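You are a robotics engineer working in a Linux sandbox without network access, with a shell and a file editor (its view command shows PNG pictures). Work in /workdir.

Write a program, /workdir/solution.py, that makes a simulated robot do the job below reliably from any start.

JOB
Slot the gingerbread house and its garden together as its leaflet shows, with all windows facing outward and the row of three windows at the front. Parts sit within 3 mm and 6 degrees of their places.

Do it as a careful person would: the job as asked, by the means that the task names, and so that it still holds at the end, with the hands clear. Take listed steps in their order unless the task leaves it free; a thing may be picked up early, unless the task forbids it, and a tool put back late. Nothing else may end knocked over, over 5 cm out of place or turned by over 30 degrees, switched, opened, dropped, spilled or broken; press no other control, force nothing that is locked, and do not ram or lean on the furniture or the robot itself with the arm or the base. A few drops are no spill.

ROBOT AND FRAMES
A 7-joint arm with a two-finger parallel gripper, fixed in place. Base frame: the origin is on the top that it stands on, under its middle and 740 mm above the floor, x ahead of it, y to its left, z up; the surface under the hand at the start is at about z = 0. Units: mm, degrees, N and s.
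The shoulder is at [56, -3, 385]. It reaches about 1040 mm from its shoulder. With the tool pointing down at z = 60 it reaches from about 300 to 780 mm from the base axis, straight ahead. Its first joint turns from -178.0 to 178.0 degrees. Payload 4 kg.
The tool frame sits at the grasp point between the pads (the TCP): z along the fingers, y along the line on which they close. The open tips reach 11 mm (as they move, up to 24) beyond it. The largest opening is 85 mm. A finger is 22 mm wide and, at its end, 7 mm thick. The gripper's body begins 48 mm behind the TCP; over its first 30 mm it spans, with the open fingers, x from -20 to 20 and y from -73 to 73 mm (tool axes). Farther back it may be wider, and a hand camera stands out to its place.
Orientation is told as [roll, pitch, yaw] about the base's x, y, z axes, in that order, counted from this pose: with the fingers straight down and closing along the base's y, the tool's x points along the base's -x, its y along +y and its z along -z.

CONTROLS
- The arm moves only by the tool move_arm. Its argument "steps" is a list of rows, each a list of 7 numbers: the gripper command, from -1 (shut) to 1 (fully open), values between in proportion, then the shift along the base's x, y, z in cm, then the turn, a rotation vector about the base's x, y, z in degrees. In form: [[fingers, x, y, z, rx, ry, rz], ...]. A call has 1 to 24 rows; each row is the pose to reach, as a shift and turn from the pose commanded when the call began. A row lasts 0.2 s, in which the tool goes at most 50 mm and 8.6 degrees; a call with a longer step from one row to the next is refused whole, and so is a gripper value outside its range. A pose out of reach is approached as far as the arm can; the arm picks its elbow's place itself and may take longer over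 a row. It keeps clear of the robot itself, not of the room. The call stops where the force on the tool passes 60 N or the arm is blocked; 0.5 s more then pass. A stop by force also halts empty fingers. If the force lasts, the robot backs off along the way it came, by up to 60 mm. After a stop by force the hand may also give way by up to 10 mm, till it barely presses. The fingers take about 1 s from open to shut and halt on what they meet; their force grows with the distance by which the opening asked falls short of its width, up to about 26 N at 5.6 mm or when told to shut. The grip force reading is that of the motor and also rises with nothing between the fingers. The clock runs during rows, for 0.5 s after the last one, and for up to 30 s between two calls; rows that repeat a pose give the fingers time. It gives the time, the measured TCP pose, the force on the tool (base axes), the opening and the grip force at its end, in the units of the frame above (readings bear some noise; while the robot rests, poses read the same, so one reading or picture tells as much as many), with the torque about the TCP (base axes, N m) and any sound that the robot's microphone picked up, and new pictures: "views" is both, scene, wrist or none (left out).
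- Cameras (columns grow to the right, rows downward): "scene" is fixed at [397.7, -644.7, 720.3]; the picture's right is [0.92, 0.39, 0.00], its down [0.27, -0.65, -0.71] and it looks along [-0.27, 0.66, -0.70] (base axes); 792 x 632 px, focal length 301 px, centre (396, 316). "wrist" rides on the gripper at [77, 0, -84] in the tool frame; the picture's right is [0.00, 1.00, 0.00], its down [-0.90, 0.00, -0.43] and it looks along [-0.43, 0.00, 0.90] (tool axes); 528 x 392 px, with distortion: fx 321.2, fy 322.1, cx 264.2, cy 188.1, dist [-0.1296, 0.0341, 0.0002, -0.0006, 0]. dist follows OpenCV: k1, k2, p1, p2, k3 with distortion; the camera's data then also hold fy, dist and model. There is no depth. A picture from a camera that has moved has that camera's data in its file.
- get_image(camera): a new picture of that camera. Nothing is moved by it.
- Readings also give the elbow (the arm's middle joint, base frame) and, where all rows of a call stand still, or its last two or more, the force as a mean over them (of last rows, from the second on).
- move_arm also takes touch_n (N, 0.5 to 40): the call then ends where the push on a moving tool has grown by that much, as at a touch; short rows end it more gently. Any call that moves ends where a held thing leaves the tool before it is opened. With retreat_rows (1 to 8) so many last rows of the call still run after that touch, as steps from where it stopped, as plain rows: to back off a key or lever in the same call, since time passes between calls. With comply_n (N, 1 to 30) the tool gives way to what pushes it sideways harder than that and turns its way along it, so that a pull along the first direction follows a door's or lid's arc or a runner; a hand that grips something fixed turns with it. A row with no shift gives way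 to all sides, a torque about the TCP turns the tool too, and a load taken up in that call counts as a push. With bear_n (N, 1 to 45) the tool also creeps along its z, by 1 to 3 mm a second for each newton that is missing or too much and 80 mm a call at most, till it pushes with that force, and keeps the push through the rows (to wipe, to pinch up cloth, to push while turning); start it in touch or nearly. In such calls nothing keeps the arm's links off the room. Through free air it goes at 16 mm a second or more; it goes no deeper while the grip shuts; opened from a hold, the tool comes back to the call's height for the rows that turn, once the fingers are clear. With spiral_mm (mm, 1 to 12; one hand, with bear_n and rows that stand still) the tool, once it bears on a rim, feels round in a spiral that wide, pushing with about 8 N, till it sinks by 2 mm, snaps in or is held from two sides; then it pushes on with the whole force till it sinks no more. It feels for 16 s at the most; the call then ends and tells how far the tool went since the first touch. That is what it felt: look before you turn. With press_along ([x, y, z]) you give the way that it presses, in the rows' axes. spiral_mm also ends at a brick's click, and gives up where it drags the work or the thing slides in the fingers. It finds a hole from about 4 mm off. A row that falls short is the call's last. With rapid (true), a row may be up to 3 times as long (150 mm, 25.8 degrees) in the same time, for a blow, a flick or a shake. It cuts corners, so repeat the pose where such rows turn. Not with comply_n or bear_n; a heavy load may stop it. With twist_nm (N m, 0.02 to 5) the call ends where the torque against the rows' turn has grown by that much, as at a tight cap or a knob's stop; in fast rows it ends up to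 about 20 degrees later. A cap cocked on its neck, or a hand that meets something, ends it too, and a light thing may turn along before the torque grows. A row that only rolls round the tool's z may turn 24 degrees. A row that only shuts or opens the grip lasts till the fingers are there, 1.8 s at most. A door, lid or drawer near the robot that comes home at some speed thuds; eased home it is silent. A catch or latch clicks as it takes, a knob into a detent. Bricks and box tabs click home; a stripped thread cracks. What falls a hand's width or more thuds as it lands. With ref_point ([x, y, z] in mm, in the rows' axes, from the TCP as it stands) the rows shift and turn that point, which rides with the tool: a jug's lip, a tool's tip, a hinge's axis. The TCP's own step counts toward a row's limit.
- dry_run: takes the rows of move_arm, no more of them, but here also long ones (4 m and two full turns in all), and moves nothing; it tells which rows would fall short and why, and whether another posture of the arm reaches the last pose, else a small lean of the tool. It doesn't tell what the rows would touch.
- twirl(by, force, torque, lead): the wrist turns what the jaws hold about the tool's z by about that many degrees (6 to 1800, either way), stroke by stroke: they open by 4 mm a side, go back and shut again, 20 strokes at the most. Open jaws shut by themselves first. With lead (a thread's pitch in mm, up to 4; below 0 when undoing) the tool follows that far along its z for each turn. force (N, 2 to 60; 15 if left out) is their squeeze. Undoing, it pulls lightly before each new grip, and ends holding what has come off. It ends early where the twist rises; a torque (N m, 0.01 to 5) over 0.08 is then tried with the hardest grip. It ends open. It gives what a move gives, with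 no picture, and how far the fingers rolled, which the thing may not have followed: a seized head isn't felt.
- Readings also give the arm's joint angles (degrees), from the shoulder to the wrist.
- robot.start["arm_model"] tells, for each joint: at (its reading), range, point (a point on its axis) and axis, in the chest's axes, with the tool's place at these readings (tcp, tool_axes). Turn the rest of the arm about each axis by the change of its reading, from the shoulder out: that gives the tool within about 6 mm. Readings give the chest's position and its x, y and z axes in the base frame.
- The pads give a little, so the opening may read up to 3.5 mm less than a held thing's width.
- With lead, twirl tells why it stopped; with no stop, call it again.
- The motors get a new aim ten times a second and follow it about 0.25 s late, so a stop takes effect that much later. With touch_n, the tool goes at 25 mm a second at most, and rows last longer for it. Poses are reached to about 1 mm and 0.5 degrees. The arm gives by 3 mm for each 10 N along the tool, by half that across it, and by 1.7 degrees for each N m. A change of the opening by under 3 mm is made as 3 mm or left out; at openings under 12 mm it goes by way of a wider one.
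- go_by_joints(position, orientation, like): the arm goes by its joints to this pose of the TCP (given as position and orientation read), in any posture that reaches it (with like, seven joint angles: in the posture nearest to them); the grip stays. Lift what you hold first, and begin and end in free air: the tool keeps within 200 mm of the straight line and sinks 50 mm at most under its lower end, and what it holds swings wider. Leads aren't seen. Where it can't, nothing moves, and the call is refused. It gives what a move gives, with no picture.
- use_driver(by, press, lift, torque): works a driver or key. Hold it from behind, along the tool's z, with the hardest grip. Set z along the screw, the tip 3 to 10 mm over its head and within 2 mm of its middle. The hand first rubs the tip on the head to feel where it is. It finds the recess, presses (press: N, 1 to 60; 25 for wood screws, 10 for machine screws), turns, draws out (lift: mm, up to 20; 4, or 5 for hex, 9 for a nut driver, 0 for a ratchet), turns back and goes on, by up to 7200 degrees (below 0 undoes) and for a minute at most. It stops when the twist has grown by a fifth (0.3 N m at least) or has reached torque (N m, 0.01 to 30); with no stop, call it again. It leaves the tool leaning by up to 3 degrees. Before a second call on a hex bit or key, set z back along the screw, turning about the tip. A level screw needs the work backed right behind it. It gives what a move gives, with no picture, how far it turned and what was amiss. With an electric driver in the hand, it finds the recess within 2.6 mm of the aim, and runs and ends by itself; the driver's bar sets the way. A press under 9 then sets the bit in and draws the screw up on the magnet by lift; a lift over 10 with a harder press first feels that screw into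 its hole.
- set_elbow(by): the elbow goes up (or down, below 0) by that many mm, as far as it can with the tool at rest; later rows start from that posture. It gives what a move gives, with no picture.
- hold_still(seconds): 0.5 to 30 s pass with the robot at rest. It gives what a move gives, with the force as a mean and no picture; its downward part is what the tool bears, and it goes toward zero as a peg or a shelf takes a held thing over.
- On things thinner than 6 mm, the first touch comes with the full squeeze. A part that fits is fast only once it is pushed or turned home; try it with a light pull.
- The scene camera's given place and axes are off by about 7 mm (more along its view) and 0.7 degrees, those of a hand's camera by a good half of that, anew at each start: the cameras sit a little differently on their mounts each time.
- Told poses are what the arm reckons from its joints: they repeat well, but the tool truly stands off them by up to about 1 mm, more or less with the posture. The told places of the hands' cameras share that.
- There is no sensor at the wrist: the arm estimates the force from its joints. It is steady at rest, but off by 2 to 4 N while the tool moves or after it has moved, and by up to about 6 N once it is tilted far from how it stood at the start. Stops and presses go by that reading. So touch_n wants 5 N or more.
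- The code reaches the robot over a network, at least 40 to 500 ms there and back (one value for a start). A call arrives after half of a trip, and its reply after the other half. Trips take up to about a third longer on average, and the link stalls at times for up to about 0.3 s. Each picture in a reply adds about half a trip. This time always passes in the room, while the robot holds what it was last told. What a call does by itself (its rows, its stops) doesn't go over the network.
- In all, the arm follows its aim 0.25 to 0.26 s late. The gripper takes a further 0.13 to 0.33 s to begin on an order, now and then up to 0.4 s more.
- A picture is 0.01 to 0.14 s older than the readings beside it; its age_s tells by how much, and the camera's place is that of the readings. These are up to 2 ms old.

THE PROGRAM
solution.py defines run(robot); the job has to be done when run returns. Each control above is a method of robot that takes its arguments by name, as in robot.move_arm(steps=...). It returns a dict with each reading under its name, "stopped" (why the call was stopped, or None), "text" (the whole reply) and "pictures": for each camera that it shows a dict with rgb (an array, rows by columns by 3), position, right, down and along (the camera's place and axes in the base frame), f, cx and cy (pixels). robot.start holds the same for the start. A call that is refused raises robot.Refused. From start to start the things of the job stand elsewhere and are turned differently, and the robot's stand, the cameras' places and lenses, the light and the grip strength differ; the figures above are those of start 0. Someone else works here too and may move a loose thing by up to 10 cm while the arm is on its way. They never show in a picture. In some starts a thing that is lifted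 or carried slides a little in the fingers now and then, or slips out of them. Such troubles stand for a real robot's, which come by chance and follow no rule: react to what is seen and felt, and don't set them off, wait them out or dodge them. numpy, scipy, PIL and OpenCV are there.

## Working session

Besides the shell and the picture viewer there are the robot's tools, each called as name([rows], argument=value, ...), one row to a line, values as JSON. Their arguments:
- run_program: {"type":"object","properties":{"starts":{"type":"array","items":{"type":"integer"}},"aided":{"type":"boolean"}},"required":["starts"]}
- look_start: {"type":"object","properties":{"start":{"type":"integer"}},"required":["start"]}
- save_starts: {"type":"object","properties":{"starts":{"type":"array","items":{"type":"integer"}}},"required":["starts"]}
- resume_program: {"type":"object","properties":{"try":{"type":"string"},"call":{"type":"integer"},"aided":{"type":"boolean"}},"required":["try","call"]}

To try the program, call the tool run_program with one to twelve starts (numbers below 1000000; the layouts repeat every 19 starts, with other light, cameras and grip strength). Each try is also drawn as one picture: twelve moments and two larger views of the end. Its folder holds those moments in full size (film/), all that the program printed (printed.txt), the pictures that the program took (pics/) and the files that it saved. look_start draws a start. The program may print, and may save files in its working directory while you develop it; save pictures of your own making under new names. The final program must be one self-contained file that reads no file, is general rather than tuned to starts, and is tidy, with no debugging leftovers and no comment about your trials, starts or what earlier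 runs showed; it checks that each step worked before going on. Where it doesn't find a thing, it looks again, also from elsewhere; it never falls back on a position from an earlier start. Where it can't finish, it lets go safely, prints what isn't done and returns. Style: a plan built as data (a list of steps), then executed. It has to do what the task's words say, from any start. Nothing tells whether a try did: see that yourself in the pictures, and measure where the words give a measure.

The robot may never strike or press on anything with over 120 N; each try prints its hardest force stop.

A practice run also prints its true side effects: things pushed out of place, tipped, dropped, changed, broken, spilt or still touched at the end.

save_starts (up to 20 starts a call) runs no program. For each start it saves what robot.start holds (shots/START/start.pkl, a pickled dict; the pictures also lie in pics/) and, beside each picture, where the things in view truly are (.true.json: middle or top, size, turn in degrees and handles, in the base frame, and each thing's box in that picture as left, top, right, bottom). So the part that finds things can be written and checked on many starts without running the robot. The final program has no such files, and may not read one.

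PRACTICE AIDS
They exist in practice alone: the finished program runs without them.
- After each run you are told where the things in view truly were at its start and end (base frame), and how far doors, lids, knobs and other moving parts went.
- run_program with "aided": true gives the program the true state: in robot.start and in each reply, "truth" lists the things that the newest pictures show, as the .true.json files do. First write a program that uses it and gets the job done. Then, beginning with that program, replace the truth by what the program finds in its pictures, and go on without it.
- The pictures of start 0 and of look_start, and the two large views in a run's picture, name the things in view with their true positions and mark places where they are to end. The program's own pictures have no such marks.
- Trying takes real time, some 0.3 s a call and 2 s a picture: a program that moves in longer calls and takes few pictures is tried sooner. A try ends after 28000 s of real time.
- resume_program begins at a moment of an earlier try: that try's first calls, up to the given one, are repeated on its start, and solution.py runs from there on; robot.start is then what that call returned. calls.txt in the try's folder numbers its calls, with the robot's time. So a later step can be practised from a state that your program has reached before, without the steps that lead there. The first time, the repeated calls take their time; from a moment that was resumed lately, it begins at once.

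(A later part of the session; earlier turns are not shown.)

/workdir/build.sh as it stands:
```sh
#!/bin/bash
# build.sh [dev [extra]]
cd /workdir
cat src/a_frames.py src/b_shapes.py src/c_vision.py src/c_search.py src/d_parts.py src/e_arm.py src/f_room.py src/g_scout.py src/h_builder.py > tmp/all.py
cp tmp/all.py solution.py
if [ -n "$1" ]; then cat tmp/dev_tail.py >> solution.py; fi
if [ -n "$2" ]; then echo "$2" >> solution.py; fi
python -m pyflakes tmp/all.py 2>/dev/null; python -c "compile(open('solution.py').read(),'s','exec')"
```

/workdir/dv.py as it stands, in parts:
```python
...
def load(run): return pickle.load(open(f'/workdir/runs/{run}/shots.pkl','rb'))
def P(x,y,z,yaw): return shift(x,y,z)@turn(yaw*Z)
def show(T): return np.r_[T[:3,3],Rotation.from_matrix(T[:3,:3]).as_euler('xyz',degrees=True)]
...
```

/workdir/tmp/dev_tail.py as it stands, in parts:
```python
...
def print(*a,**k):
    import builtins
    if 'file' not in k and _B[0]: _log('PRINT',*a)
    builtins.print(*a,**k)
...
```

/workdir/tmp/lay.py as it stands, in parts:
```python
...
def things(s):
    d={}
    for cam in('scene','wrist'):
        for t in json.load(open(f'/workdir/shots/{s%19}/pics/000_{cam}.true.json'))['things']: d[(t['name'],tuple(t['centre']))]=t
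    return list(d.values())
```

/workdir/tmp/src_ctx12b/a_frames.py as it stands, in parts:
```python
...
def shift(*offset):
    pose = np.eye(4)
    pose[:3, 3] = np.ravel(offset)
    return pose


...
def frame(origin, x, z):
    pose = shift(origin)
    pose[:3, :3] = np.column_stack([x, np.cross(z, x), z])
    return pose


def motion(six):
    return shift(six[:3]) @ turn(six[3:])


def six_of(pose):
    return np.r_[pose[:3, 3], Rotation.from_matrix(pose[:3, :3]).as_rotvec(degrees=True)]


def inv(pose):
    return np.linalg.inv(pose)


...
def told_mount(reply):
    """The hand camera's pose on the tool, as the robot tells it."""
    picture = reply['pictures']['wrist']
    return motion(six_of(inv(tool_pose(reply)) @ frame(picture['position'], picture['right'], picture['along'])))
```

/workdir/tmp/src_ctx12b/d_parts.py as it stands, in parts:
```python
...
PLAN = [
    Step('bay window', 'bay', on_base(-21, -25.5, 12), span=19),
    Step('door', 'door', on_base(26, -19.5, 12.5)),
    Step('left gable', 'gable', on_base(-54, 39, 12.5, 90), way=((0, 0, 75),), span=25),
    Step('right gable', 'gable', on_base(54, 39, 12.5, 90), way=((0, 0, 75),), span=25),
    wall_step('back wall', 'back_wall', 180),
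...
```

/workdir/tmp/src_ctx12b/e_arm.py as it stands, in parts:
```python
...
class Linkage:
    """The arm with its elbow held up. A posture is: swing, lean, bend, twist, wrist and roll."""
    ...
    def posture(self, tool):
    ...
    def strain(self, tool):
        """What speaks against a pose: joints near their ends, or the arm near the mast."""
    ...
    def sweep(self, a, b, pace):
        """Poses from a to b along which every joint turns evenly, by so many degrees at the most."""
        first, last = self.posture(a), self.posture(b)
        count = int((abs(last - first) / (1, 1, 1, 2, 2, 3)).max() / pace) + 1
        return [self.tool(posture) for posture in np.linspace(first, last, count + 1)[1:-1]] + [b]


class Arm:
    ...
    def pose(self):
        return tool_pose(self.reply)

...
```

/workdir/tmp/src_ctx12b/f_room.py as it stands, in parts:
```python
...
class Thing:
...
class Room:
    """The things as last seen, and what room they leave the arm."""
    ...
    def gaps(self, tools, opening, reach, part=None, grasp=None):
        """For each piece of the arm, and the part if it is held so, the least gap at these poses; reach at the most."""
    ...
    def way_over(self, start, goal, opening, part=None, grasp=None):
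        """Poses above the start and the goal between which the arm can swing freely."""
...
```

View /workdir/tmp/sh.png

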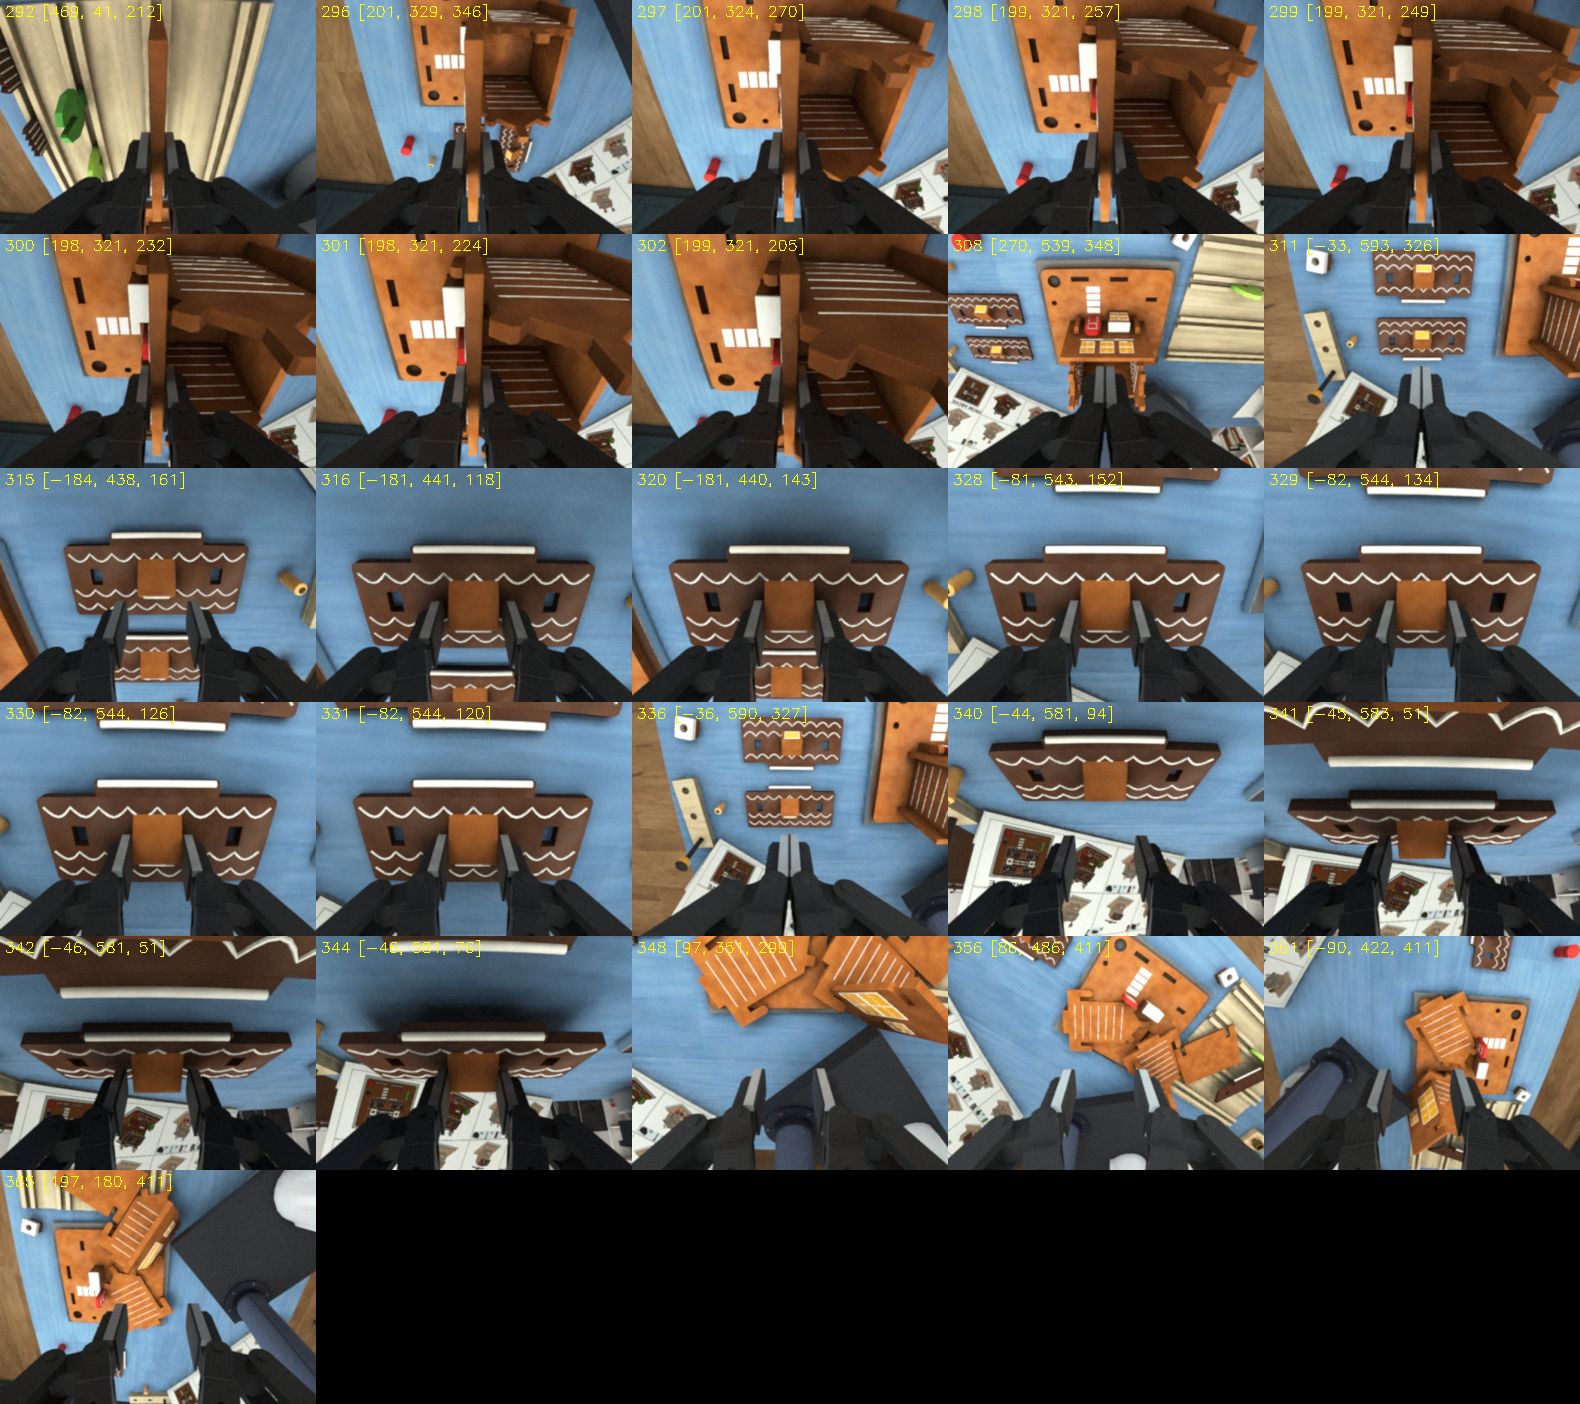

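```bash
cd /workdir && awk '$1>=300 && $1<=345' runs/033_start83/calls.txt | tr '\n' ';'; echo; for n in 336 340 342 344 348; do cat runs/033_start83/pics/${n}_wrist.json | cut -c1-150; echo; done; cat tmp/dev_tail.py | head -90; cat tmp/res.py
```

```text
300 624.2 s move_arm;301 625.8 s move_arm;302 626.7 s move_arm;303 629.0 s move_arm;304 630.1 s move_arm;305 631.3 s move_arm;306 634.6 s move_arm;307 635.6 s move_arm;308 637.1 s move_arm;309 641.1 s go_by_joints;310 645.6 s go_by_joints;311 646.7 s move_arm;312 648.3 s move_arm;313 653.0 s move_arm;314 654.9 s move_arm;315 655.9 s move_arm;316 656.9 s move_arm;317 659.0 s go_by_joints;318 660.0 s move_arm;319 661.0 s move_arm;320 662.9 s go_by_joints;321 664.0 s move_arm;322 665.0 s move_arm;323 667.1 s go_by_joints;324 668.1 s move_arm;325 669.1 s move_arm;326 671.4 s go_by_joints;327 672.6 s move_arm;328 673.6 s move_arm;329 676.2 s go_by_joints;330 677.5 s move_arm;331 678.5 s move_arm;332 680.5 s go_by_joints;333 681.6 s move_arm;334 682.6 s move_arm;335 684.4 s go_by_joints;336 685.4 s move_arm;337 686.4 s move_arm;338 689.0 s go_by_joints;339 690.8 s move_arm;340 691.8 s move_arm;341 694.9 s move_arm;342 696.0 s move_arm;343 697.0 s move_arm;344 701.4 s go_by_joints;345 702.4 s move_arm;
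{"position": [-36.0, 590.3, 327.6], "right": [0.7122, -0.702, -0.0061], "down": [-0.6356, -0.6484, 0.419], "along": [-0.2981, -0.2945, -0.908], "f": 3

{"position": [-44.9, 581.0, 94.8], "right": [0.711, -0.7032, -0.0005], "down": [-0.2894, -0.2933, 0.9112], "along": [-0.6408, -0.6477, -0.4119], "f": 

{"position": [-46.4, 581.8, 51.9], "right": [0.7172, -0.6968, 0.0056], "down": [-0.2948, -0.2963, 0.9084], "along": [-0.6313, -0.6532, -0.4179], "f": 

{"position": [-46.3, 581.1, 76.0], "right": [0.7173, -0.6968, 0.0059], "down": [-0.2954, -0.2963, 0.9083], "along": [-0.6312, -0.6532, -0.4183], "f": 

{"position": [97.0, 351.1, 299.9], "right": [0.74, -0.6725, 0.0058], "down": [-0.6002, -0.6564, 0.457], "along": [-0.3036, -0.3416, -0.8895], "f": 321



# ---- development wrapper
import pickle as _p, time as _t, sys as _s, traceback as _tb
np.set_printoptions(precision=2,suppress=True,linewidth=200)
_FITS=[];_NAME={id(s):k for k,s in SHAPES.items()};_B=[None]
class Rec:
    def __init__(s,r): s.r=r;s.start=r.start;s.Refused=r.Refused;s.shots=[];s.log=[]
    def __getattr__(s,n):
        def f(**k):
            try: o=getattr(s.r,n)(**k)
            except s.r.Refused as e: _log('  refused',n,str(e)[:80]);raise
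            if 'wrist' in (o.get('pictures') or {}): o['shot']=len(s.shots);s.shots.append(o)
            if o.get('stopped'): _log('  STOP',n,o['stopped'][:90],o['wrist_force'],o['width'],o['grasp_force'])
            s.log.append((n,k,{a:b for a,b in o.items() if a not in('pictures','truth')}))
            return o
        return f
_LOG=open('dev.txt','w',buffering=1)
def _log(*a):
    r=_B[0].arm.robot if _B[0] else None
    print(f"[{len(r.log)}|{len(r.shots)-1}|{_B[0].arm.reply['time_s']:.0f}]" if r else '',*a,file=_LOG)
_vi=View.__init__
def _vinit(s,reply,mount): _vi(s,reply,mount);s.shot=reply.get('shot',-1)
View.__init__=_vinit
_fit=fit
def fit(views,shape,start,spread,others=(),spans=(8,3),prior=None,**kw):
    f=_fit(views,shape,start,spread,others,spans,prior,**kw)
    fr=_s._getframe(1)
    while fr.f_code.co_name.startswith('<') or fr.f_code.co_name=='hunt': fr=fr.f_back
    _FITS.append(dict(by=fr.f_code.co_name,shots=[v.shot for v in views],kind=_NAME[id(shape)],start=start,spread=spread,others=[(_NAME[id(a)],b) for a,b in others],riders=[(_NAME[id(a)],b) for a,b in kw.get('riders',())],play=kw.get('play'),spans=spans,prior=prior,pose=f.pose,q=f.quality,e=f.edges,c=f.colours,n=f.count,cov=f.spread))
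    return f
def _wrap(cls,name,after):
    old=getattr(cls,name)
    def new(s,*a,**k):
        n=len(_FITS);t=_t.process_time()
        try: o=old(s,*a,**k)
        except Trouble as e: _log(' !',name,e,[(f['kind'],round(f['q'],2)) for f in _FITS[n:][-5:]]);raise
        after(s,a,o,_FITS[n:],_t.process_time()-t);return o
    setattr(cls,name,new)
_q=lambda F:' '.join(f"{f['kind'][:5]}{f['q']:.2f}/{f['n']}" for f in F)
_wrap(Scout,'calibrate',lambda s,a,o,F,t:_log('calib',six_of(inv(told_mount(s.arm.robot.start))@s.mount),place_of(s.base.pose),sum(f['q']>.5 and f['n']>200 for f in F[len(F)//2:])))
_wrap(Scout,'search',lambda s,a,o,F,t:_log('search',a[0],' '.join(f'{f.quality:.2f}{place_of(f.pose).round().astype(int).tolist()}'.replace(' ','') for f in o[:3]),f'{t:.1f}s'))
_wrap(Scout,'track',lambda s,a,o,F,t:_log('  track',_q(F),six_of(inv(F[0]['start'])@F[0]['pose'])))
_best=lambda F:max(F,key=lambda f:f['q'])
_wrap(Builder,'see_held',lambda s,a,o,F,t:_log('  held',_q(F[:1]),six_of(inv(F[0]['start'])@F[0]['pose']),'F',s.arm.reply['grasp_force'],'h',(inv(s.entry(_ST[0]))@s.held.pose)[2,3].round(1),'Wz',s.arm.reply['wrist_force'][2],*(['SLID' if s.held.pose is not F[0]['pose'] else 'best',round(_best(F[1:])['q'],2),six_of(inv(F[0]['start'])@_best(F[1:])['pose'])] if len(F)>1 else [])))
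_wrap(Builder,'squeeze',lambda s,a,o,F,t:_log('  squeeze',round(a[0].width-s.arm.opening,1),s.arm.reply['grasp_force'],s.arm.reply['width'],'tilt',round(angle(s.arm.aim[:3,2],-Z)*np.sign(-s.arm.aim[2,0])),a[0].width))
_wrap(Builder,'see_seat',lambda s,a,o,F,t:_log('  seat',_q(F),'off',six_of(inv(s.entry(a[0]))@s.held.pose) if s.held else '',*(['hosts',six_of(inv(s.base.pose@a[0].seat)@s.seat(a[0]))[[0,1,2,5]]] if a[0].hosts else [])))
_wrap(Builder,'enter',lambda s,a,o,F,t:_log('  ENTER',o))
_wrap(Builder,'see_placed',lambda s,a,o,F,t:_log('  sits',len(F[-1]['shots']),'views',o))
_wrap(Builder,'shunt',lambda s,a,o,F,t:_log('  SHUNTED',place_of(a[1].pose),t))
_wrap(Builder,'put_back',lambda s,a,o,F,t:F and _log('  PUT BACK'))
_wrap(Builder,'check',lambda s,a,o,F,t:_log('PLACED',a[0].name,_q([_best([f for f in F if f['kind']==a[0].kind])]),six_of(inv(s.base.pose@a[0].seat)@s.placed[a[0].name].pose)))
_wrap(Builder,'choose',lambda s,a,o,F,t:_log('choose',a[0].name,place_of(o.pose),f'{t:.1f}s'))
_ST=[None];_SNAP={};_DROPS=[]
def print(*a,**k):
    import builtins
    if 'file' not in k and _B[0]: _log('PRINT',*a)
    builtins.print(*a,**k)
_tc=trim_contrast
def trim_contrast(*a):
    c=_tc(*a);_log('  trim',round(c,2));return c
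_init=Builder.__init__
def _binit(s,r): _init(s,r);_B[0]=s
Builder.__init__=_binit
_as=Builder.assemble
def _asm(s,step):
    if not set(step.hosts)<=set(s.placed): return
    _ST[0]=step;T=s.room.things;ix=lambda t:T.index(t) if t in T else None
    _SNAP[step.name]=dict(call=len(s.arm.robot.log),mount=s.mount.copy(),things=[(t.kind,t.pose.copy(),ix(t.holder)) for t in T],placed={k:ix(t) for k,t in s.placed.items()},origins={ix(k):(o.pose.copy(),ix(o.holder)) for k,o in s.origins.items()},aim=s.arm.aim.copy(),opening=s.arm.opening)
    try: _as(s,step)
    except Missing as e:
        if _DROPS: print("SKIP",step.name,e);[(s.room.things.remove(t),s.origins.pop(t,0)) for t in s.room.things[:] if t.lost]
        else: raise
    except Trouble as e: print('SKIP',step.name,e)
Builder.assemble=_asm
_run=run
def run(robot):
    r=Rec(robot);t=_t.time()
    try: _run(r)
    except Exception: print(_tb.format_exc()[-300:])
    b=_B[0];print('placed',len(b.placed),'calls',len(r.log),'pics',len(r.shots),'sim',b.arm.reply['time_s'],'real',round(_t.time()-t),'cpu',round(_t.process_time()))
    _p.dump(r.shots,open('shots.pkl','wb'));_p.dump(r.log,open('log.pkl','wb'))
    _p.dump(dict(mount=b.mount,snap=_SNAP,fits=_FITS,things=[(t.kind,t.pose) for t in b.room.things],placed={k:t.pose for k,t in b.placed.items()}),open('fits.pkl','wb'))

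def _resume(blob,names=None):
    import base64
    d=_p.loads(base64.b64decode(blob));A=np.array
    def init(s,r):
        now=r.start;r.start=d['start'];_init(s,r);_B[0]=s;r.start=s.arm.reply=now
    def survey(s):
# res.py run step [names...] -> extra line for build.sh; prints the call number on stderr
import sys,pickle,base64,numpy as np
run,step=sys.argv[1:3];d=pickle.load(open(f'/workdir/runs/{run}/fits.pkl','rb'))['snap'][step]
st=pickle.load(open(f"/workdir/shots/{int(run.split('start')[1])%19}/start.pkl",'rb'))
st={k:v for k,v in st.items() if k not in('text','truth')};st['pictures']={'wrist':{k:v for k,v in st['pictures']['wrist'].items() if k!='rgb'}};d['start']=st
def L(o):
    if isinstance(o,np.ndarray): return o.tolist()
    if isinstance(o,np.generic): return o.item()
    if isinstance(o,dict): return {k:L(v) for k,v in o.items()}
    if isinstance(o,(list,tuple)): return [L(v) for v in o]
    return o
print('call',d['call'],file=sys.stderr);print(f"_resume({base64.b64encode(pickle.dumps(L(d)))!r},{sys.argv[3:] or None})")
```

```bash
cd /workdir && cat tmp/ev.py; cat dv.py | head -80
```

```text
exec(open('/workdir/tmp/data.py').read())
class Fake:
    def __init__(s,st): s.start=st
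for name in sys.argv[1:]:
    r=Run(name);st=pickle.load(open(f"shots/{int(name.split('start')[1])%19}/start.pkl",'rb'))
    n=[f for f in r.fits if f['by']=='calibrate'];V=[r.view(i) for i in sorted({f['shots'][0] for f in n})];T=truth(r.S[:len(V)+1])
    b=Builder(Fake(st));b.mount=r.mount;b.base=Thing('base',r.things[0][1]);b.room.things.append(b.base);b.room.floor=0;line=name[4:]+': '
    for kind in ['leaflet']*2+sorted(['rack','strip']+[s.kind for s in PLAN],key=lambda kind: -SHAPES[kind].radius - 1000 * (kind in SLOTS)):
        F=b.search(kind,V)
        if not F: continue
        f=F[0];e=[six_of(inv(p)@f.pose) for k,p in T if k==kind];e=min(e,key=lambda e:norm(e[:2]),default=None)
        L=finders_for(kind)[0].likeness(V,np.array([place_of(x.pose) for x in F]))
        n=sum(s.kind==kind for s in PLAN)+(kind=='leaflet')*2-len(b.room.all(kind))
        bad='' if e is None or (norm(e[:2])<3 and (KINDS[kind].likeness>1 or abs(e[5])<8)) else f' BAD{e[[0,1,5]].round()}'
        alt=[(x.quality,l) for x,l in zip(F,L) if norm((x.pose-f.pose)[:2,3])>SHAPES[kind].radius/3]
        line+=f'{kind[:5]} {f.quality*100:.0f}/{L[0]*100:.0f}'+(f'({alt[0][0]*100:.0f}/{alt[0][1]*100:.0f})' if alt and n<=1 else '')+bad+' '
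        b.room.things.append(Thing(kind,f.pose,b.holder_of(kind)))
    rk=b.room.all('rack')[0];print(line,place_of(rk.pose).round(),[round(float((inv(rk.pose)@t.pose)[1,3])) for t in b.room.riders(rk)])
    line='   plan: '
    for step in PLAN:
        p=b.choose(step);h=b.handling(step,p,p.pose)
        line+=f"{step.kind[:4]} {h.cost:.0f}/"+(f"{angle(h.grasp[:3,2],-Z)*np.sign(-h.grasp[2,0]):.0f} " if h.part else 'NONE ')
        p.pose=b.seat(step);p.holder=b.base;b.placed[step.name]=p
    print(line)
import sys,pickle,numpy as np,time,json,os
np.set_printoptions(precision=2,suppress=True,linewidth=160)
import glob
open('/workdir/tmp/all_dv.py','w').write(''.join(open(f'/workdir/src/{n}.py').read() for n in 'a_frames b_shapes c_vision c_search d_parts e_arm f_room g_scout h_builder'.split()))
exec(compile(open('/workdir/tmp/all_dv.py').read(),'/workdir/tmp/all_dv.py','exec'))
def load(run): return pickle.load(open(f'/workdir/runs/{run}/shots.pkl','rb'))
def P(x,y,z,yaw): return shift(x,y,z)@turn(yaw*Z)
def show(T): return np.r_[T[:3,3],Rotation.from_matrix(T[:3,:3]).as_euler('xyz',degrees=True)]
def draw(view,items,others=(),sc=3,crop=True,size=None):
    im=cv2.resize(((view.rgb/255)**.8*255).astype('u1'),None,fx=sc,fy=sc,interpolation=cv2.INTER_CUBIC);allp=[]
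    for shape,pose in items:
        d=due_edges(view,shape,pose,list(others)+[i for i in items if i[1] is not pose])
        if not d: continue
        off,w=find_edges(view,*d[1:5],3);ok=(w*(abs(off)<1.2)).max(1)>.2
        for p,k in zip(d[1],ok): cv2.circle(im,tuple(np.round(((p+.5)*sc-.5)*8).astype(int)),10,(0,255,0) if k else (255,0,255),-1,cv2.LINE_AA,3)
        allp+=list(d[1])
    if crop and allp:
        a=np.array(allp);c=(a.min(0)+a.max(0))/2;h=(a.max(0)-a.min(0)).max()/2+12
        im=cv2.getRectSubPix(im,(int(2*h*sc),)*2,tuple(c*sc))
    if size: im=cv2.resize(im,(size,size) if crop else (size,int(size*392/528)),interpolation=cv2.INTER_AREA if im.shape[1]>size else cv2.INTER_CUBIC)
    return im[::-1,::-1]
def sheet(ims,out,cols=3):
    h=max(i.shape[0] for i in ims);w=max(i.shape[1] for i in ims);o=np.zeros((h*((len(ims)+cols-1)//cols),w*cols,3),'u1')
    for k,i in enumerate(ims): o[k//cols*h:k//cols*h+i.shape[0],k%cols*w:k%cols*w+i.shape[1]]=i
    cv2.imwrite(out,o[...,::-1])
class Run:
    def __init__(s,name):
        s.name=name;s.S=load(name);d=pickle.load(open(f'/workdir/runs/{name}/fits.pkl','rb'));s.__dict__.update(d);s._v={}
    def view(s,i):
        if i not in s._v: s._v[i]=View(s.S[i],s.mount)
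        return s._v[i]
    def sel(s,by=None,kind=None,shot=None,single=False):
        return [f for f in s.fits if (by is None or f['by']==by) and (kind is None or f['kind']==kind) and (shot is None or shot in f['shots']) and (not single or len(f['shots'])==1)]
    def others(s,f): return [(SHAPES[k],p) for k,p in f['others']]
    def refit(s,f,**k):
        a=dict(views=[s.view(i) for i in f['shots']],shape=SHAPES[f['kind']],start=f['start'],spread=f['spread'],others=s.others(f),spans=f['spans'],prior=f['prior'],play=f.get('play'),riders=[(SHAPES[n],p) for n,p in f.get('riders',())]);a.update(k);return fit(**a)
    def draw(s,f,i=0,size=300,pose=None,crop=True,sc=4):
        im=draw(s.view(f['shots'][i]),[(SHAPES[f['kind']],f['pose'] if pose is None else pose)],s.others(f),sc=sc,size=size,crop=crop).copy()
        cv2.putText(im,f"{s.name[-3:]}#{f['shots'][i]} e{f['e']:.2f} c{f['c']:.2f}",(2,14),0,.5,(255,255,0),1,cv2.LINE_AA);return im
def crop(R,f,i=0,pose=None,sc=4,pad=14,w=None):
    v=R.view(f['shots'][i]);S=SHAPES[f['kind']];pose=f['pose'] if pose is None else pose
    im=draw(v,[(S,pose)],R.others(f),sc=sc,crop=False)[::-1,::-1]
    p=v.project(apply(pose,S.point));p=p[v.shows(p)] if v.shows(p).any() else p
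    lo=np.maximum(p.min(0)-pad,0);hi=np.minimum(p.max(0)+pad,v.size)
    if w: c=(lo[0]+hi[0])/2;lo[0]=max(0,c-w/2);hi[0]=min(v.size[0],c+w/2)
    im=im[int(lo[1]*sc):int(hi[1]*sc),int(lo[0]*sc):int(hi[0]*sc)][::-1,::-1].copy()
    cv2.putText(im,f"{R.name[9:]}#{f['shots'][i]} {f['q']:.2f}",(2,14),0,.5,(255,255,0),1,cv2.LINE_AA);return im
def true_of(R,shot,name,near):
    c=[t for t in R.S[shot].get('truth',[]) if name in t['name']]
    return min(c,key=lambda t:norm(np.array(t['centre'])-near)) if c else None
def raw(R,sh,x0,x1,y0,y1,sc=4,grid=10):
    im=R.S[sh]['pictures']['wrist']['rgb'][y0:y1,x0:x1,:3]
    im=cv2.resize(((im/255)**.75*255).astype('u1'),None,fx=sc,fy=sc,interpolation=cv2.INTER_NEAREST if sc>4 else cv2.INTER_CUBIC)[::-1,::-1].copy()
    if grid:
        for x in range(0,im.shape[1],grid*sc): im[::6,x]=(0,255,255)
    cv2.putText(im,f"{R.name[9:]}#{sh}",(2,14),0,.5,(255,255,0),1,cv2.LINE_AA);return im
def whole(R,sh,sc=2,box=None):
    F=[f for f in R.fits if f['shots']==[sh]];last={}
    for f in F:
        key=(f['kind'],tuple(np.round(f['pose'][:3,3]/25)))
        if f['by']=='fit_held':
            key=f['kind']
            if key in last and last[key]['spans']==(2,2): continue
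        last[key]=f
    v=R.view(sh);im=cv2.resize(((v.rgb/255)**.8*255).astype('u1'),None,fx=sc,fy=sc,interpolation=cv2.INTER_CUBIC)
    for f in last.values():
        d=due_edges(v,SHAPES[f['kind']],f['pose'],R.others(f))
        if not d: continue
        off,w=find_edges(v,*d[1:5],3);ok=(w*(abs(off)<1.2)).max(1)>.2
        for p,k in zip(d[1],ok): cv2.circle(im,tuple(np.round(((p+.5)*sc-.5)*8).astype(int)),8,(0,255,0) if k else (255,0,255),-1,cv2.LINE_AA,3)
    im=im[::-1,::-1]
    if box: im=im[int(box[2]*sc):int(box[3]*sc),int(box[0]*sc):int(box[1]*sc)]
    im=im.copy();cv2.putText(im,f"{R.name[9:]}#{sh} "+' '.join(f"{f['kind'][:5]}{f['q']:.2f}" for f in last.values()),(2,14),0,.5,(255,255,0),1,cv2.LINE_AA);return im
```

```bash
cd /workdir && cat > tmp/w83.py <<'EOF'
exec(open('/workdir/dv.py').read())
st=pickle.load(open('shots/7/start.pkl','rb'))
L=Linkage(st)
def cam(n):
    j=json.load(open(f'runs/033_start83/pics/{n:03d}_wrist.json'));return motion(six_of(frame(j['position'],j['right'],j['along'])))
mount=told_mount(st)
for n in (311,315,316,320,328,331,336,340,342,344,348,356):
    t=cam(n)@inv(mount);print(n,show(t),'posture',L.posture(t).round(),round(L.strain(t),1))
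room=Room(L);room.floor=0
base=Thing('base',P(124,378,0,137));room.things.append(base)
for s in PLAN[:6]: room.things.append(Thing(s.kind,base.pose@s.seat,base))
roof=Thing('roof',P(-130,494,0,-44));room.things.append(roof)
a,b=cam(344)@inv(mount),cam(348)@inv(mount)
grasp=inv(shift(25*Z)@roof.pose)@a
print('grasp',show(grasp))
e=room.way_over(a,b,31,roof,grasp)
for t in e: print(show(t),L.posture(t).round())
print('legs',[ (show(t).round(),L.posture(t).round()) for t in L.sweep(*e,45)])
for t in L.sweep(*e,6): print(show(t).round(),L.posture(t).round(),room.gaps([t],31,200,roof,grasp).min().round())
EOF
python tmp/w83.py
```

```text
311 [ -88.04  538.37  242.13 -179.9    -0.42   45.35] posture [106.  42.  77.  -0.  62.  60.] 1.3
315 [-129.02  495.55   79.16  179.55    1.07 -134.64] posture [ 111.   53.   90.   -1.   36. -113.] 2.7
316 [-127.24  496.83   33.87  179.91   -0.02 -134.14] posture [ 111.   58.   88.    0.   33. -115.] 2.6
320 [-127.26  496.43   58.96  179.89   -0.03 -134.15] posture [ 111.   55.   89.    0.   36. -115.] 2.6
328 [-135.79  488.05   68.07  179.82    0.05   45.49] posture [112.  54.  90.  -0.  36.  66.] 2.6
331 [-135.67  488.98   35.17  179.85   -0.69   46.01] posture [112.  58.  90.  -1.  33.  67.] 2.7
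336 [ -90.04  536.1   242.44 -179.77   -0.72   45.37] posture [106.  41.  77.  -1.  61.  61.] 1.4
340 [-124.74  500.17   80.55  179.88   40.18   45.29] posture [94. 72. 57. 29. 81. 36.] 0.2
342 [-125.38  500.26   36.9   179.42   39.81   45.51] posture [94. 77. 55. 29. 79. 35.] 0.2
344 [-125.27  499.56   60.95  179.4    39.78   45.5 ] posture [94. 74. 56. 29. 80. 36.] 0.2
348 [ 43.56 291.47 218.05 179.54   1.7   47.69] posture [ 92.  17. 129.   1.  36.  43.] 6.0
356 [  71.95  411.18  326.52 -179.9    -0.73   79.57] posture [ 88.  18. 100.  -0.  61.   9.] 0.0
grasp [ -0.47   7.29  35.95 179.4   39.78  89.5 ]
[-125.27  499.56  240.95  179.4    39.78   45.5 ] [94. 58. 56. 28. 95. 44.]
[ 43.56 291.47 240.95 179.54   1.7   47.69] [ 92.  14. 127.   1.  41.  44.]
legs [(array([-38., 418., 243., 178.,  20.,  42.]), array([93., 36., 91., 15., 68., 44.])), (array([ 44., 291., 241., 180.,   2.,  48.]), array([ 92.,  14., 127.,   1.,  41.,  44.]))]
[-113.  490.  241.  179.   36.   44.] [94. 54. 62. 26. 90. 44.] 111.0
[-99. 479. 242. 178.  33.  43.] [94. 51. 68. 24. 86. 44.] 94.0
[-84. 466. 242. 178.  30.  42.] [94. 47. 74. 22. 81. 44.] 75.0
[-69. 452. 243. 178.  26.  42.] [94. 43. 80. 19. 77. 44.] 56.0
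[-54. 436. 243. 178.  23.  42.] [93. 40. 85. 17. 72. 44.] 39.0
[-38. 418. 243. 178.  20.  42.] [93. 36. 91. 15. 68. 44.] 31.0
[-23. 399. 244. 178.  16.  42.] [93. 32. 97. 13. 63. 44.] 32.0
[ -7. 379. 244. 178.  13.  43.] [ 93.  29. 103.  10.  59.  44.] 33.0
[  7. 359. 244. 178.  10.  44.] [ 93.  25. 109.   8.  54.  44.] 35.0
[ 20. 337. 243. 179.   7.  45.] [ 93.  21. 115.   6.  50.  44.] 38.0
[ 33. 315. 242. 179.   4.  46.] [ 92.  18. 121.   4.  45.  44.] 43.0
[ 44. 291. 241. 180.   2.  48.] [ 92.  14. 127.   1.  41.  44.] 48.0
```

```bash
cd /workdir && cat > tmp/gj.py <<'EOF'
import pickle,glob,numpy as np
np.set_printoptions(precision=0,suppress=True,linewidth=200)
rows=[]
for f in sorted(glob.glob('/workdir/runs/0[23]*/log.pkl')):
    try: log=pickle.load(open(f,'rb'))
    except Exception as e: continue
    for i,(n,k,o) in enumerate(log):
        if n=='go_by_joints' and 'like' in k and i:
            key=[a for a in o if 'joint' in a][0]
            j=np.array(o[key]);j0=np.array(log[i-1][2][key])
            rows.append((abs(j-k['like']).max(),f.split('/')[3],i,np.array(k['like']),j0,j,np.array(k['position']),o['time_s']-log[i-1][2]['time_s']))
print(len(rows));d=np.array([r[0] for r in rows]);print(np.histogram(d,[0,2,5,10,20,30,45,60,90,400]))
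for r in sorted(rows,key=lambda r:-r[0])[:25]: print(round(r[0]),r[1],r[2],'like',r[3],'from',r[4],'got',r[5],r[6],round(r[7],1))
pickle.dump(rows,open('/workdir/tmp/gj.pkl','wb'))
print([o for n,k,o in log if n=='go_by_joints'][-1]['text'])
EOF
python tmp/gj.py; grep -h refused runs/0[23]*/dev.txt | sed 's/^[^ ]* *//' | sort | uniq -c | sort -rn | head
```

```text
5280
(array([4277,  833,  117,   44,    6,    2,    1,    0,    0]), array([  0,   2,   5,  10,  20,  30,  45,  60,  90, 400]))
47 030_start69 40 like [-37.   0.   0. 117.  -2.  37.   3.] from [ 31.  -1.  29. 118.   2.  37.  -3.] got [ 10.  -1.  47. 118.  -1.  37.   4.] [ 394. -242.  380.] 3.7
43 030_start69 42 like [-116.    1.    0.  117.   -8.   38.   17.] from [-35.  -1.  42. 118.  -5.  38.  12.] got [-74.  -0.  43. 118.  -9.  38.  19.] [ -95. -385.  381.] 4.3
42 030_start69 41 like [-76.   0.   0. 117.  -5.  38.  10.] from [ 10.  -1.  47. 118.  -1.  37.   4.] got [-35.  -1.  42. 118.  -5.  38.  12.] [ 174. -397.  380.] 4.6
29 030_start69 39 like [  3.   0.   0. 117.   2.  37.  -4.] from [ 54.  -0.  12. 118.   5.  37. -10.] got [ 31.  -1.  29. 118.   2.  37.  -3.] [471.  15. 380.] 3.1
28 030_start69 25 like [-33.  -1.   0. 116.  -6.  42.  11.] from [ 18.   4.   8. 111.  -4.  46.   6.] got [ -5.  -1.  28. 117.  -5.  42.  10.] [ 405. -197.  383.] 3.1
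27 028_start55 15 like [49. 70.  0. 42.  7. 98. 14.] from [ 60.  76.  -2.  29.  25.  54. 130.] got [ 57.  80.   8.  24.  12. 100.  41.] [439. 380. 142.] 4.9
27 030_start64 48 like [-115.    1.    0.  117.   -8.   38.   17.] from [-72.   2.   5. 115.  -6.  41.  12.] got [-89.  -0.  27. 118.  -9.  38.  18.] [ -92. -386.  381.] 2.2
26 026_start55 585 like [49. 70.  0. 42.  7. 97. 14.] from [ 60.  76.  -2.  27.  25.  55. 130.] got [ 56.  80.   4.  24.  15. 100.  40.] [439. 380. 143.] 5.0
22 030_start64 30 like [  3.   1.   0. 114.  -3.  45.   3.] from [ 46.   4.   5. 110.  -0.  48.  -3.] got [ 24.   0.  22. 115.  -4.  45.   5.] [455.  31. 381.] 2.5
18 024_start49 24 like [-111.   -1.    0.  119.   -9.   38.   19.] from [-72.  -7.   4. 124.  -8.  38.  19.] got [-93.  -2.  18. 119.  -8.  38.  18.] [ -55. -383.  381.] 2.6
18 023_start19 23 like [-111.   -1.    0.  119.   -9.   38.   19.] from [-72.  -6.   4. 124.  -8.  38.  18.] got [-93.  -2.  18. 119.  -8.  38.  18.] [ -56. -383.  381.] 2.3
17 030_start64 35 like [-32.  -1.   0. 116.  -6.  42.  11.] from [-73.  -5.   3. 123.  -9.  38.  18.] got [-50.  -0. -17. 116.  -6.  42.  12.] [ 406. -194.  383.] 2.7
17 030_start69 29 like [-33.  -1.   0. 116.  -6.  42.  11.] from [-74.  -5.   3. 122.  -9.  38.  19.] got [-50.  -0. -17. 116.  -6.  42.  11.] [ 405. -197.  383.] 2.6
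16 030_start68 23 like [-111.   -1.    0.  119.   -9.   38.   19.] from [-71.  -7.   5. 124.  -8.  38.  18.] got [-95.  -2.  16. 119.  -9.  38.  19.] [ -54. -383.  381.] 2.5
16 026_start57 23 like [-111.   -1.    0.  119.   -9.   38.   18.] from [-73.  -7.   4. 124.  -9.  38.  19.] got [-94.  -2.  16. 120.  -8.  38.  18.] [ -53. -384.  381.] 2.3
16 020_start15 22 like [-112.   -1.    0.  119.   -9.   38.   18.] from [-73.  -6.   4. 123.  -8.  39.  19.] got [-96.  -2.  16. 119.  -9.  38.  19.] [ -64. -382.  381.] 2.4
16 023_start19 913 like [-111.   -1.    0.  119.   -9.   38.   19.] from [-71.  -6.   5. 123.  -8.  39.  18.] got [-95.  -2.  16. 120.  -8.  38.  18.] [ -55. -383.  380.] 2.3
16 026_start53 23 like [-111.   -1.    0.  119.   -9.   38.   18.] from [-73.  -7.   4. 123.  -8.  39.  18.] got [-95.  -2.  16. 119.  -8.  38.  18.] [ -57. -382.  381.] 2.3
15 024_start40 21 like [-113.   -1.    0.  118.   -9.   38.   18.] from [-76.  -6.   3. 123.  -9.  39.  20.] got [-99.  -1.  15. 119.  -8.  38.  19.] [ -73. -380.  381.] 2.4
14 023_start19 326 like [-111.   -1.    0.  119.   -9.   38.   19.] from [-73.  -6.   3. 124.  -9.  39.  19.] got [-97.  -2.  14. 119.  -9.  38.  19.] [ -55. -383.  380.] 2.3
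14 026_start59 22 like [-113.   -1.    0.  119.   -9.   38.   18.] from [-76.  -6.   3. 123.  -9.  38.  19.] got [-99.  -1.  14. 119.  -9.  38.  19.] [ -71. -380.  381.] 2.7
14 032_start65 236 like [  17.   -2.    0.  118.   -7.   62. -103.] from [  46.    8.    2.  106.    8.   71. -110.] got [  31.   -2.   14.  118.   -6.   62. -104.] [318. 114. 357.] 1.9
14 023_start19 406 like [-111.   -1.    0.  119.   -9.   38.   19.] from [-72.  -6.   5. 124.  -8.  39.  18.] got [-98.  -2.  14. 119.  -8.  38.  19.] [ -55. -383.  380.] 2.4
14 026_start57 216 like [ 31.  -2.   0. 135.  19.  50.  71.] from [-12.  10. -10. 124.  12.  53.  38.] got [ 17.  -2. -13. 134.  19.  50.  72.] [278.  39. 293.] 2.7
13 023_start19 473 like [ 17.   0.   0. 102.  -1.  75. -70.] from [ -14.   -5.   -1.   97.    4.   98. -158.] got [  3.   1. -13. 102.  -0.  75. -70.] [369.  96. 428.] 5.3
time_s: 1269.1
position: [180.9, 687.3, 173.2]
orientation: [0.4, -0.9, -110.6]
wrist_force: [-0.9, 0.2, -0.1]
moment: [-0.09, -0.12, -0.12]
width: 30.8
grasp_force: 0.0
joint angles: [80.2, 69.0, 0.8, 30.7, -0.5, 81.2, -10.4]
elbow: [131.8, 385.9, 536.0]
chest position: [-0.1, 0.0, 384.8]
chest axes: [[1.0, 0.0, 0.0], [0.0, 1.0, 0.0], [0.0, 0.0, 1.0]]
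    238 refused go_by_joints it found no way there; nothing moved
```

```bash
cd /workdir && cat > tmp/probe.py <<'EOF'

def run(robot):
    np.set_printoptions(precision=1,suppress=True,linewidth=200)
    def tell(tag,r): print(tag,r['time_s'],r['position'],r['orientation'],'J',r['joint angles'],'w',r['width'],r['grasp_force'],r['stopped'] if 'stopped' in r else '')
    tell('start',robot.start)
    robot.get_image(camera='scene');robot.get_image(camera='wrist')
EOF
./build.sh; cat tmp/probe.py >> solution.py
```

```text
(no output)
```

resume_program(try="033_start83", call=295, aided=true)

```text
start 83: the program ran to its end; ended at 615 s after 2 calls; force stops 0; side effects: gb roof1 is still touched; picture: runs/034_start83/film.png
truly, at the start (base frame, mm): gingerbread base middle [124.0, 378.0, 12.0], turned 137.0 degrees; gingerbread gable middle [336.0, 43.0, 95.0], turned 135.0 degrees; gingerbread gable middle [226.0, 154.0, 95.0], turned 135.0 degrees; gingerbread front wall middle [405.0, 109.0, 60.0], turned 135.0 degrees; gingerbread back wall middle [292.0, 222.0, 60.0], turned 135.0 degrees; gingerbread roof middle [-52.0, 570.0, 14.0], turned 135.0 degrees; chimney stack middle [326.0, 421.0, 15.0], turned -63.0 degrees; wafer chimney pot middle [-9.0, 666.0, 15.0], turned -108.0 degrees; biscuit railing middle [536.0, 211.0, 24.0], turned 135.0 degrees; gingerbread roof middle [-130.0, 494.0, 14.0], turned 136.0 degrees; chimney stack middle [-148.0, 704.0, 15.0], turned 122.0 degrees; wafer chimney pot middle [-219.0, 582.0, 15.0], turned -121.0 degrees; biscuit railing middle [466.0, 282.0, 24.0], turned 135.0 degrees; iced biscuit door middle [395.0, 353.0, 39.0], turned 135.0 degrees; gingerbread bay window middle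 [-6.0, 744.0, 28.0], turned 112.0 degrees; tree trunk biscuit middle [451.0, 190.0, 43.0], turned 135.0 degrees
truly, at the end (base frame, mm): gingerbread base middle [124.0, 378.0, 12.0], turned 137.0 degrees; gingerbread gable middle [336.0, 43.0, 95.0], turned 134.0 degrees; gingerbread gable middle [57.0, 385.0, 102.0], turned -132.0 degrees; gingerbread front wall middle [129.0, 385.0, 79.0], turned 138.0 degrees; gingerbread back wall middle [64.0, 313.0, 79.0], turned -42.0 degrees; gingerbread roof middle [-52.0, 570.0, 14.0], turned 135.0 degrees; chimney stack middle [326.0, 421.0, 15.0], turned -63.0 degrees; wafer chimney pot middle [-9.0, 666.0, 15.0], turned -108.0 degrees; biscuit railing middle [536.0, 211.0, 24.0], turned 135.0 degrees; gingerbread roof middle [-38.0, 416.0, 218.0], turned -48.0 degrees; chimney stack middle [-148.0, 704.0, 15.0], turned 122.0 degrees; wafer chimney pot middle [-219.0, 582.0, 15.0], turned -121.0 degrees; biscuit railing middle [466.0, 282.0, 24.0], turned 135.0 degrees; iced biscuit door middle [117.0, 410.0, 46.0], turned 138.0 degrees; gingerbread bay window middle [156.0, 382.0, 40.0], turned 137.0 degrees; tree trunk biscuit middle [451.0, 190.0, 43.0], turned 135.0 degrees
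start 614.4 [-36.6, 418.4, 243.3] [1.9, -19.6, -138.4] J [92.8, 35.8, 0.0, 91.7, -15.2, 67.3, -43.2] w 31.6 1.4 None
```

resume_program(try="033_start83", call=296, aided=true)

```text
start 83: the program ran to its end; ended at 618 s after 2 calls; force stops 0; side effects: gb roof1 is still touched; picture: runs/035_start83/film.png
truly, at the start (base frame, mm): gingerbread base middle [124.0, 378.0, 12.0], turned 137.0 degrees; gingerbread gable middle [336.0, 43.0, 95.0], turned 135.0 degrees; gingerbread gable middle [226.0, 154.0, 95.0], turned 135.0 degrees; gingerbread front wall middle [405.0, 109.0, 60.0], turned 135.0 degrees; gingerbread back wall middle [292.0, 222.0, 60.0], turned 135.0 degrees; gingerbread roof middle [-52.0, 570.0, 14.0], turned 135.0 degrees; chimney stack middle [326.0, 421.0, 15.0], turned -63.0 degrees; wafer chimney pot middle [-9.0, 666.0, 15.0], turned -108.0 degrees; biscuit railing middle [536.0, 211.0, 24.0], turned 135.0 degrees; gingerbread roof middle [-130.0, 494.0, 14.0], turned 136.0 degrees; chimney stack middle [-148.0, 704.0, 15.0], turned 122.0 degrees; wafer chimney pot middle [-219.0, 582.0, 15.0], turned -121.0 degrees; biscuit railing middle [466.0, 282.0, 24.0], turned 135.0 degrees; iced biscuit door middle [395.0, 353.0, 39.0], turned 135.0 degrees; gingerbread bay window middle [-6.0, 744.0, 28.0], turned 112.0 degrees; tree trunk biscuit middle [451.0, 190.0, 43.0], turned 135.0 degrees
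truly, at the end (base frame, mm): gingerbread base middle [124.0, 378.0, 12.0], turned 137.0 degrees; gingerbread gable middle [336.0, 43.0, 95.0], turned 134.0 degrees; gingerbread gable middle [57.0, 385.0, 102.0], turned -132.0 degrees; gingerbread front wall middle [129.0, 385.0, 79.0], turned 138.0 degrees; gingerbread back wall middle [64.0, 313.0, 79.0], turned -42.0 degrees; gingerbread roof middle [-52.0, 570.0, 14.0], turned 135.0 degrees; chimney stack middle [326.0, 421.0, 15.0], turned -63.0 degrees; wafer chimney pot middle [-9.0, 666.0, 15.0], turned -108.0 degrees; biscuit railing middle [536.0, 211.0, 24.0], turned 135.0 degrees; gingerbread roof middle [48.0, 296.0, 216.0], turned -42.0 degrees; chimney stack middle [-148.0, 704.0, 15.0], turned 122.0 degrees; wafer chimney pot middle [-219.0, 582.0, 15.0], turned -121.0 degrees; biscuit railing middle [466.0, 282.0, 24.0], turned 135.0 degrees; iced biscuit door middle [117.0, 410.0, 46.0], turned 138.0 degrees; gingerbread bay window middle [156.0, 382.0, 40.0], turned 137.0 degrees; tree trunk biscuit middle [451.0, 190.0, 43.0], turned 135.0 degrees
start 617.4 [44.4, 291.8, 240.7] [0.0, -1.8, -132.3] J [92.0, 13.8, 0.7, 127.0, -2.2, 40.6, -42.0] w 31.6 1.4 None
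```

```bash
cd /workdir && cat tmp/fin.py; ./build.sh dev
```

```text
# true end places of the parts, told from their planned seats (last picture that lists each)
exec(open('/workdir/dv.py').read())
WORD=dict(bay='bay',door='door',gable='gable',back_wall='back wall',front_wall='front wall',roof='roof',stack='stack',pot='pot',trunk='trunk',crown='crown',railing='railing',pillar_box='pillar',lamp='lamp')
out={s.name:[] for s in PLAN}
for r in sorted(glob.glob(f'runs/{sys.argv[1]}_*')):
    S=load(r[5:]);B=[t for s in S for t in s.get('truth',[]) if t['name']=='gingerbread base']
    if not B: continue
    base=P(*B[-1]['centre'][:2],0,B[-1]['yaw']);R=pickle.load(open(r+'/fits.pkl','rb'))
    if not R['things']: continue
    mine=R['things'][0][1]
    base=min((base@turn(a*Z) for a in(0,90,180,270)),key=lambda b:norm(b[:3,0]-mine[:3,0]))
    for st in PLAN:
        goal=apply(st.seat,SHAPES[st.kind].middle)
        c=[(apply(inv(base),t['centre'])-goal,t['tilt']) for s in S for t in s.get('truth',[]) if WORD[st.kind] in t['name'] and 'stack' not in t['name'].replace(WORD[st.kind],'')]
        c=[x for x in c if norm(x[0])<12]
        if c: out[st.name].append(' '.join(f'{v:.0f}' for v in c[-1][0]+.001).replace('-0','0')+f'/{c[-1][1]}')
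for k,v in out.items(): print(f'{k:13s}',' | '.join(v))
```

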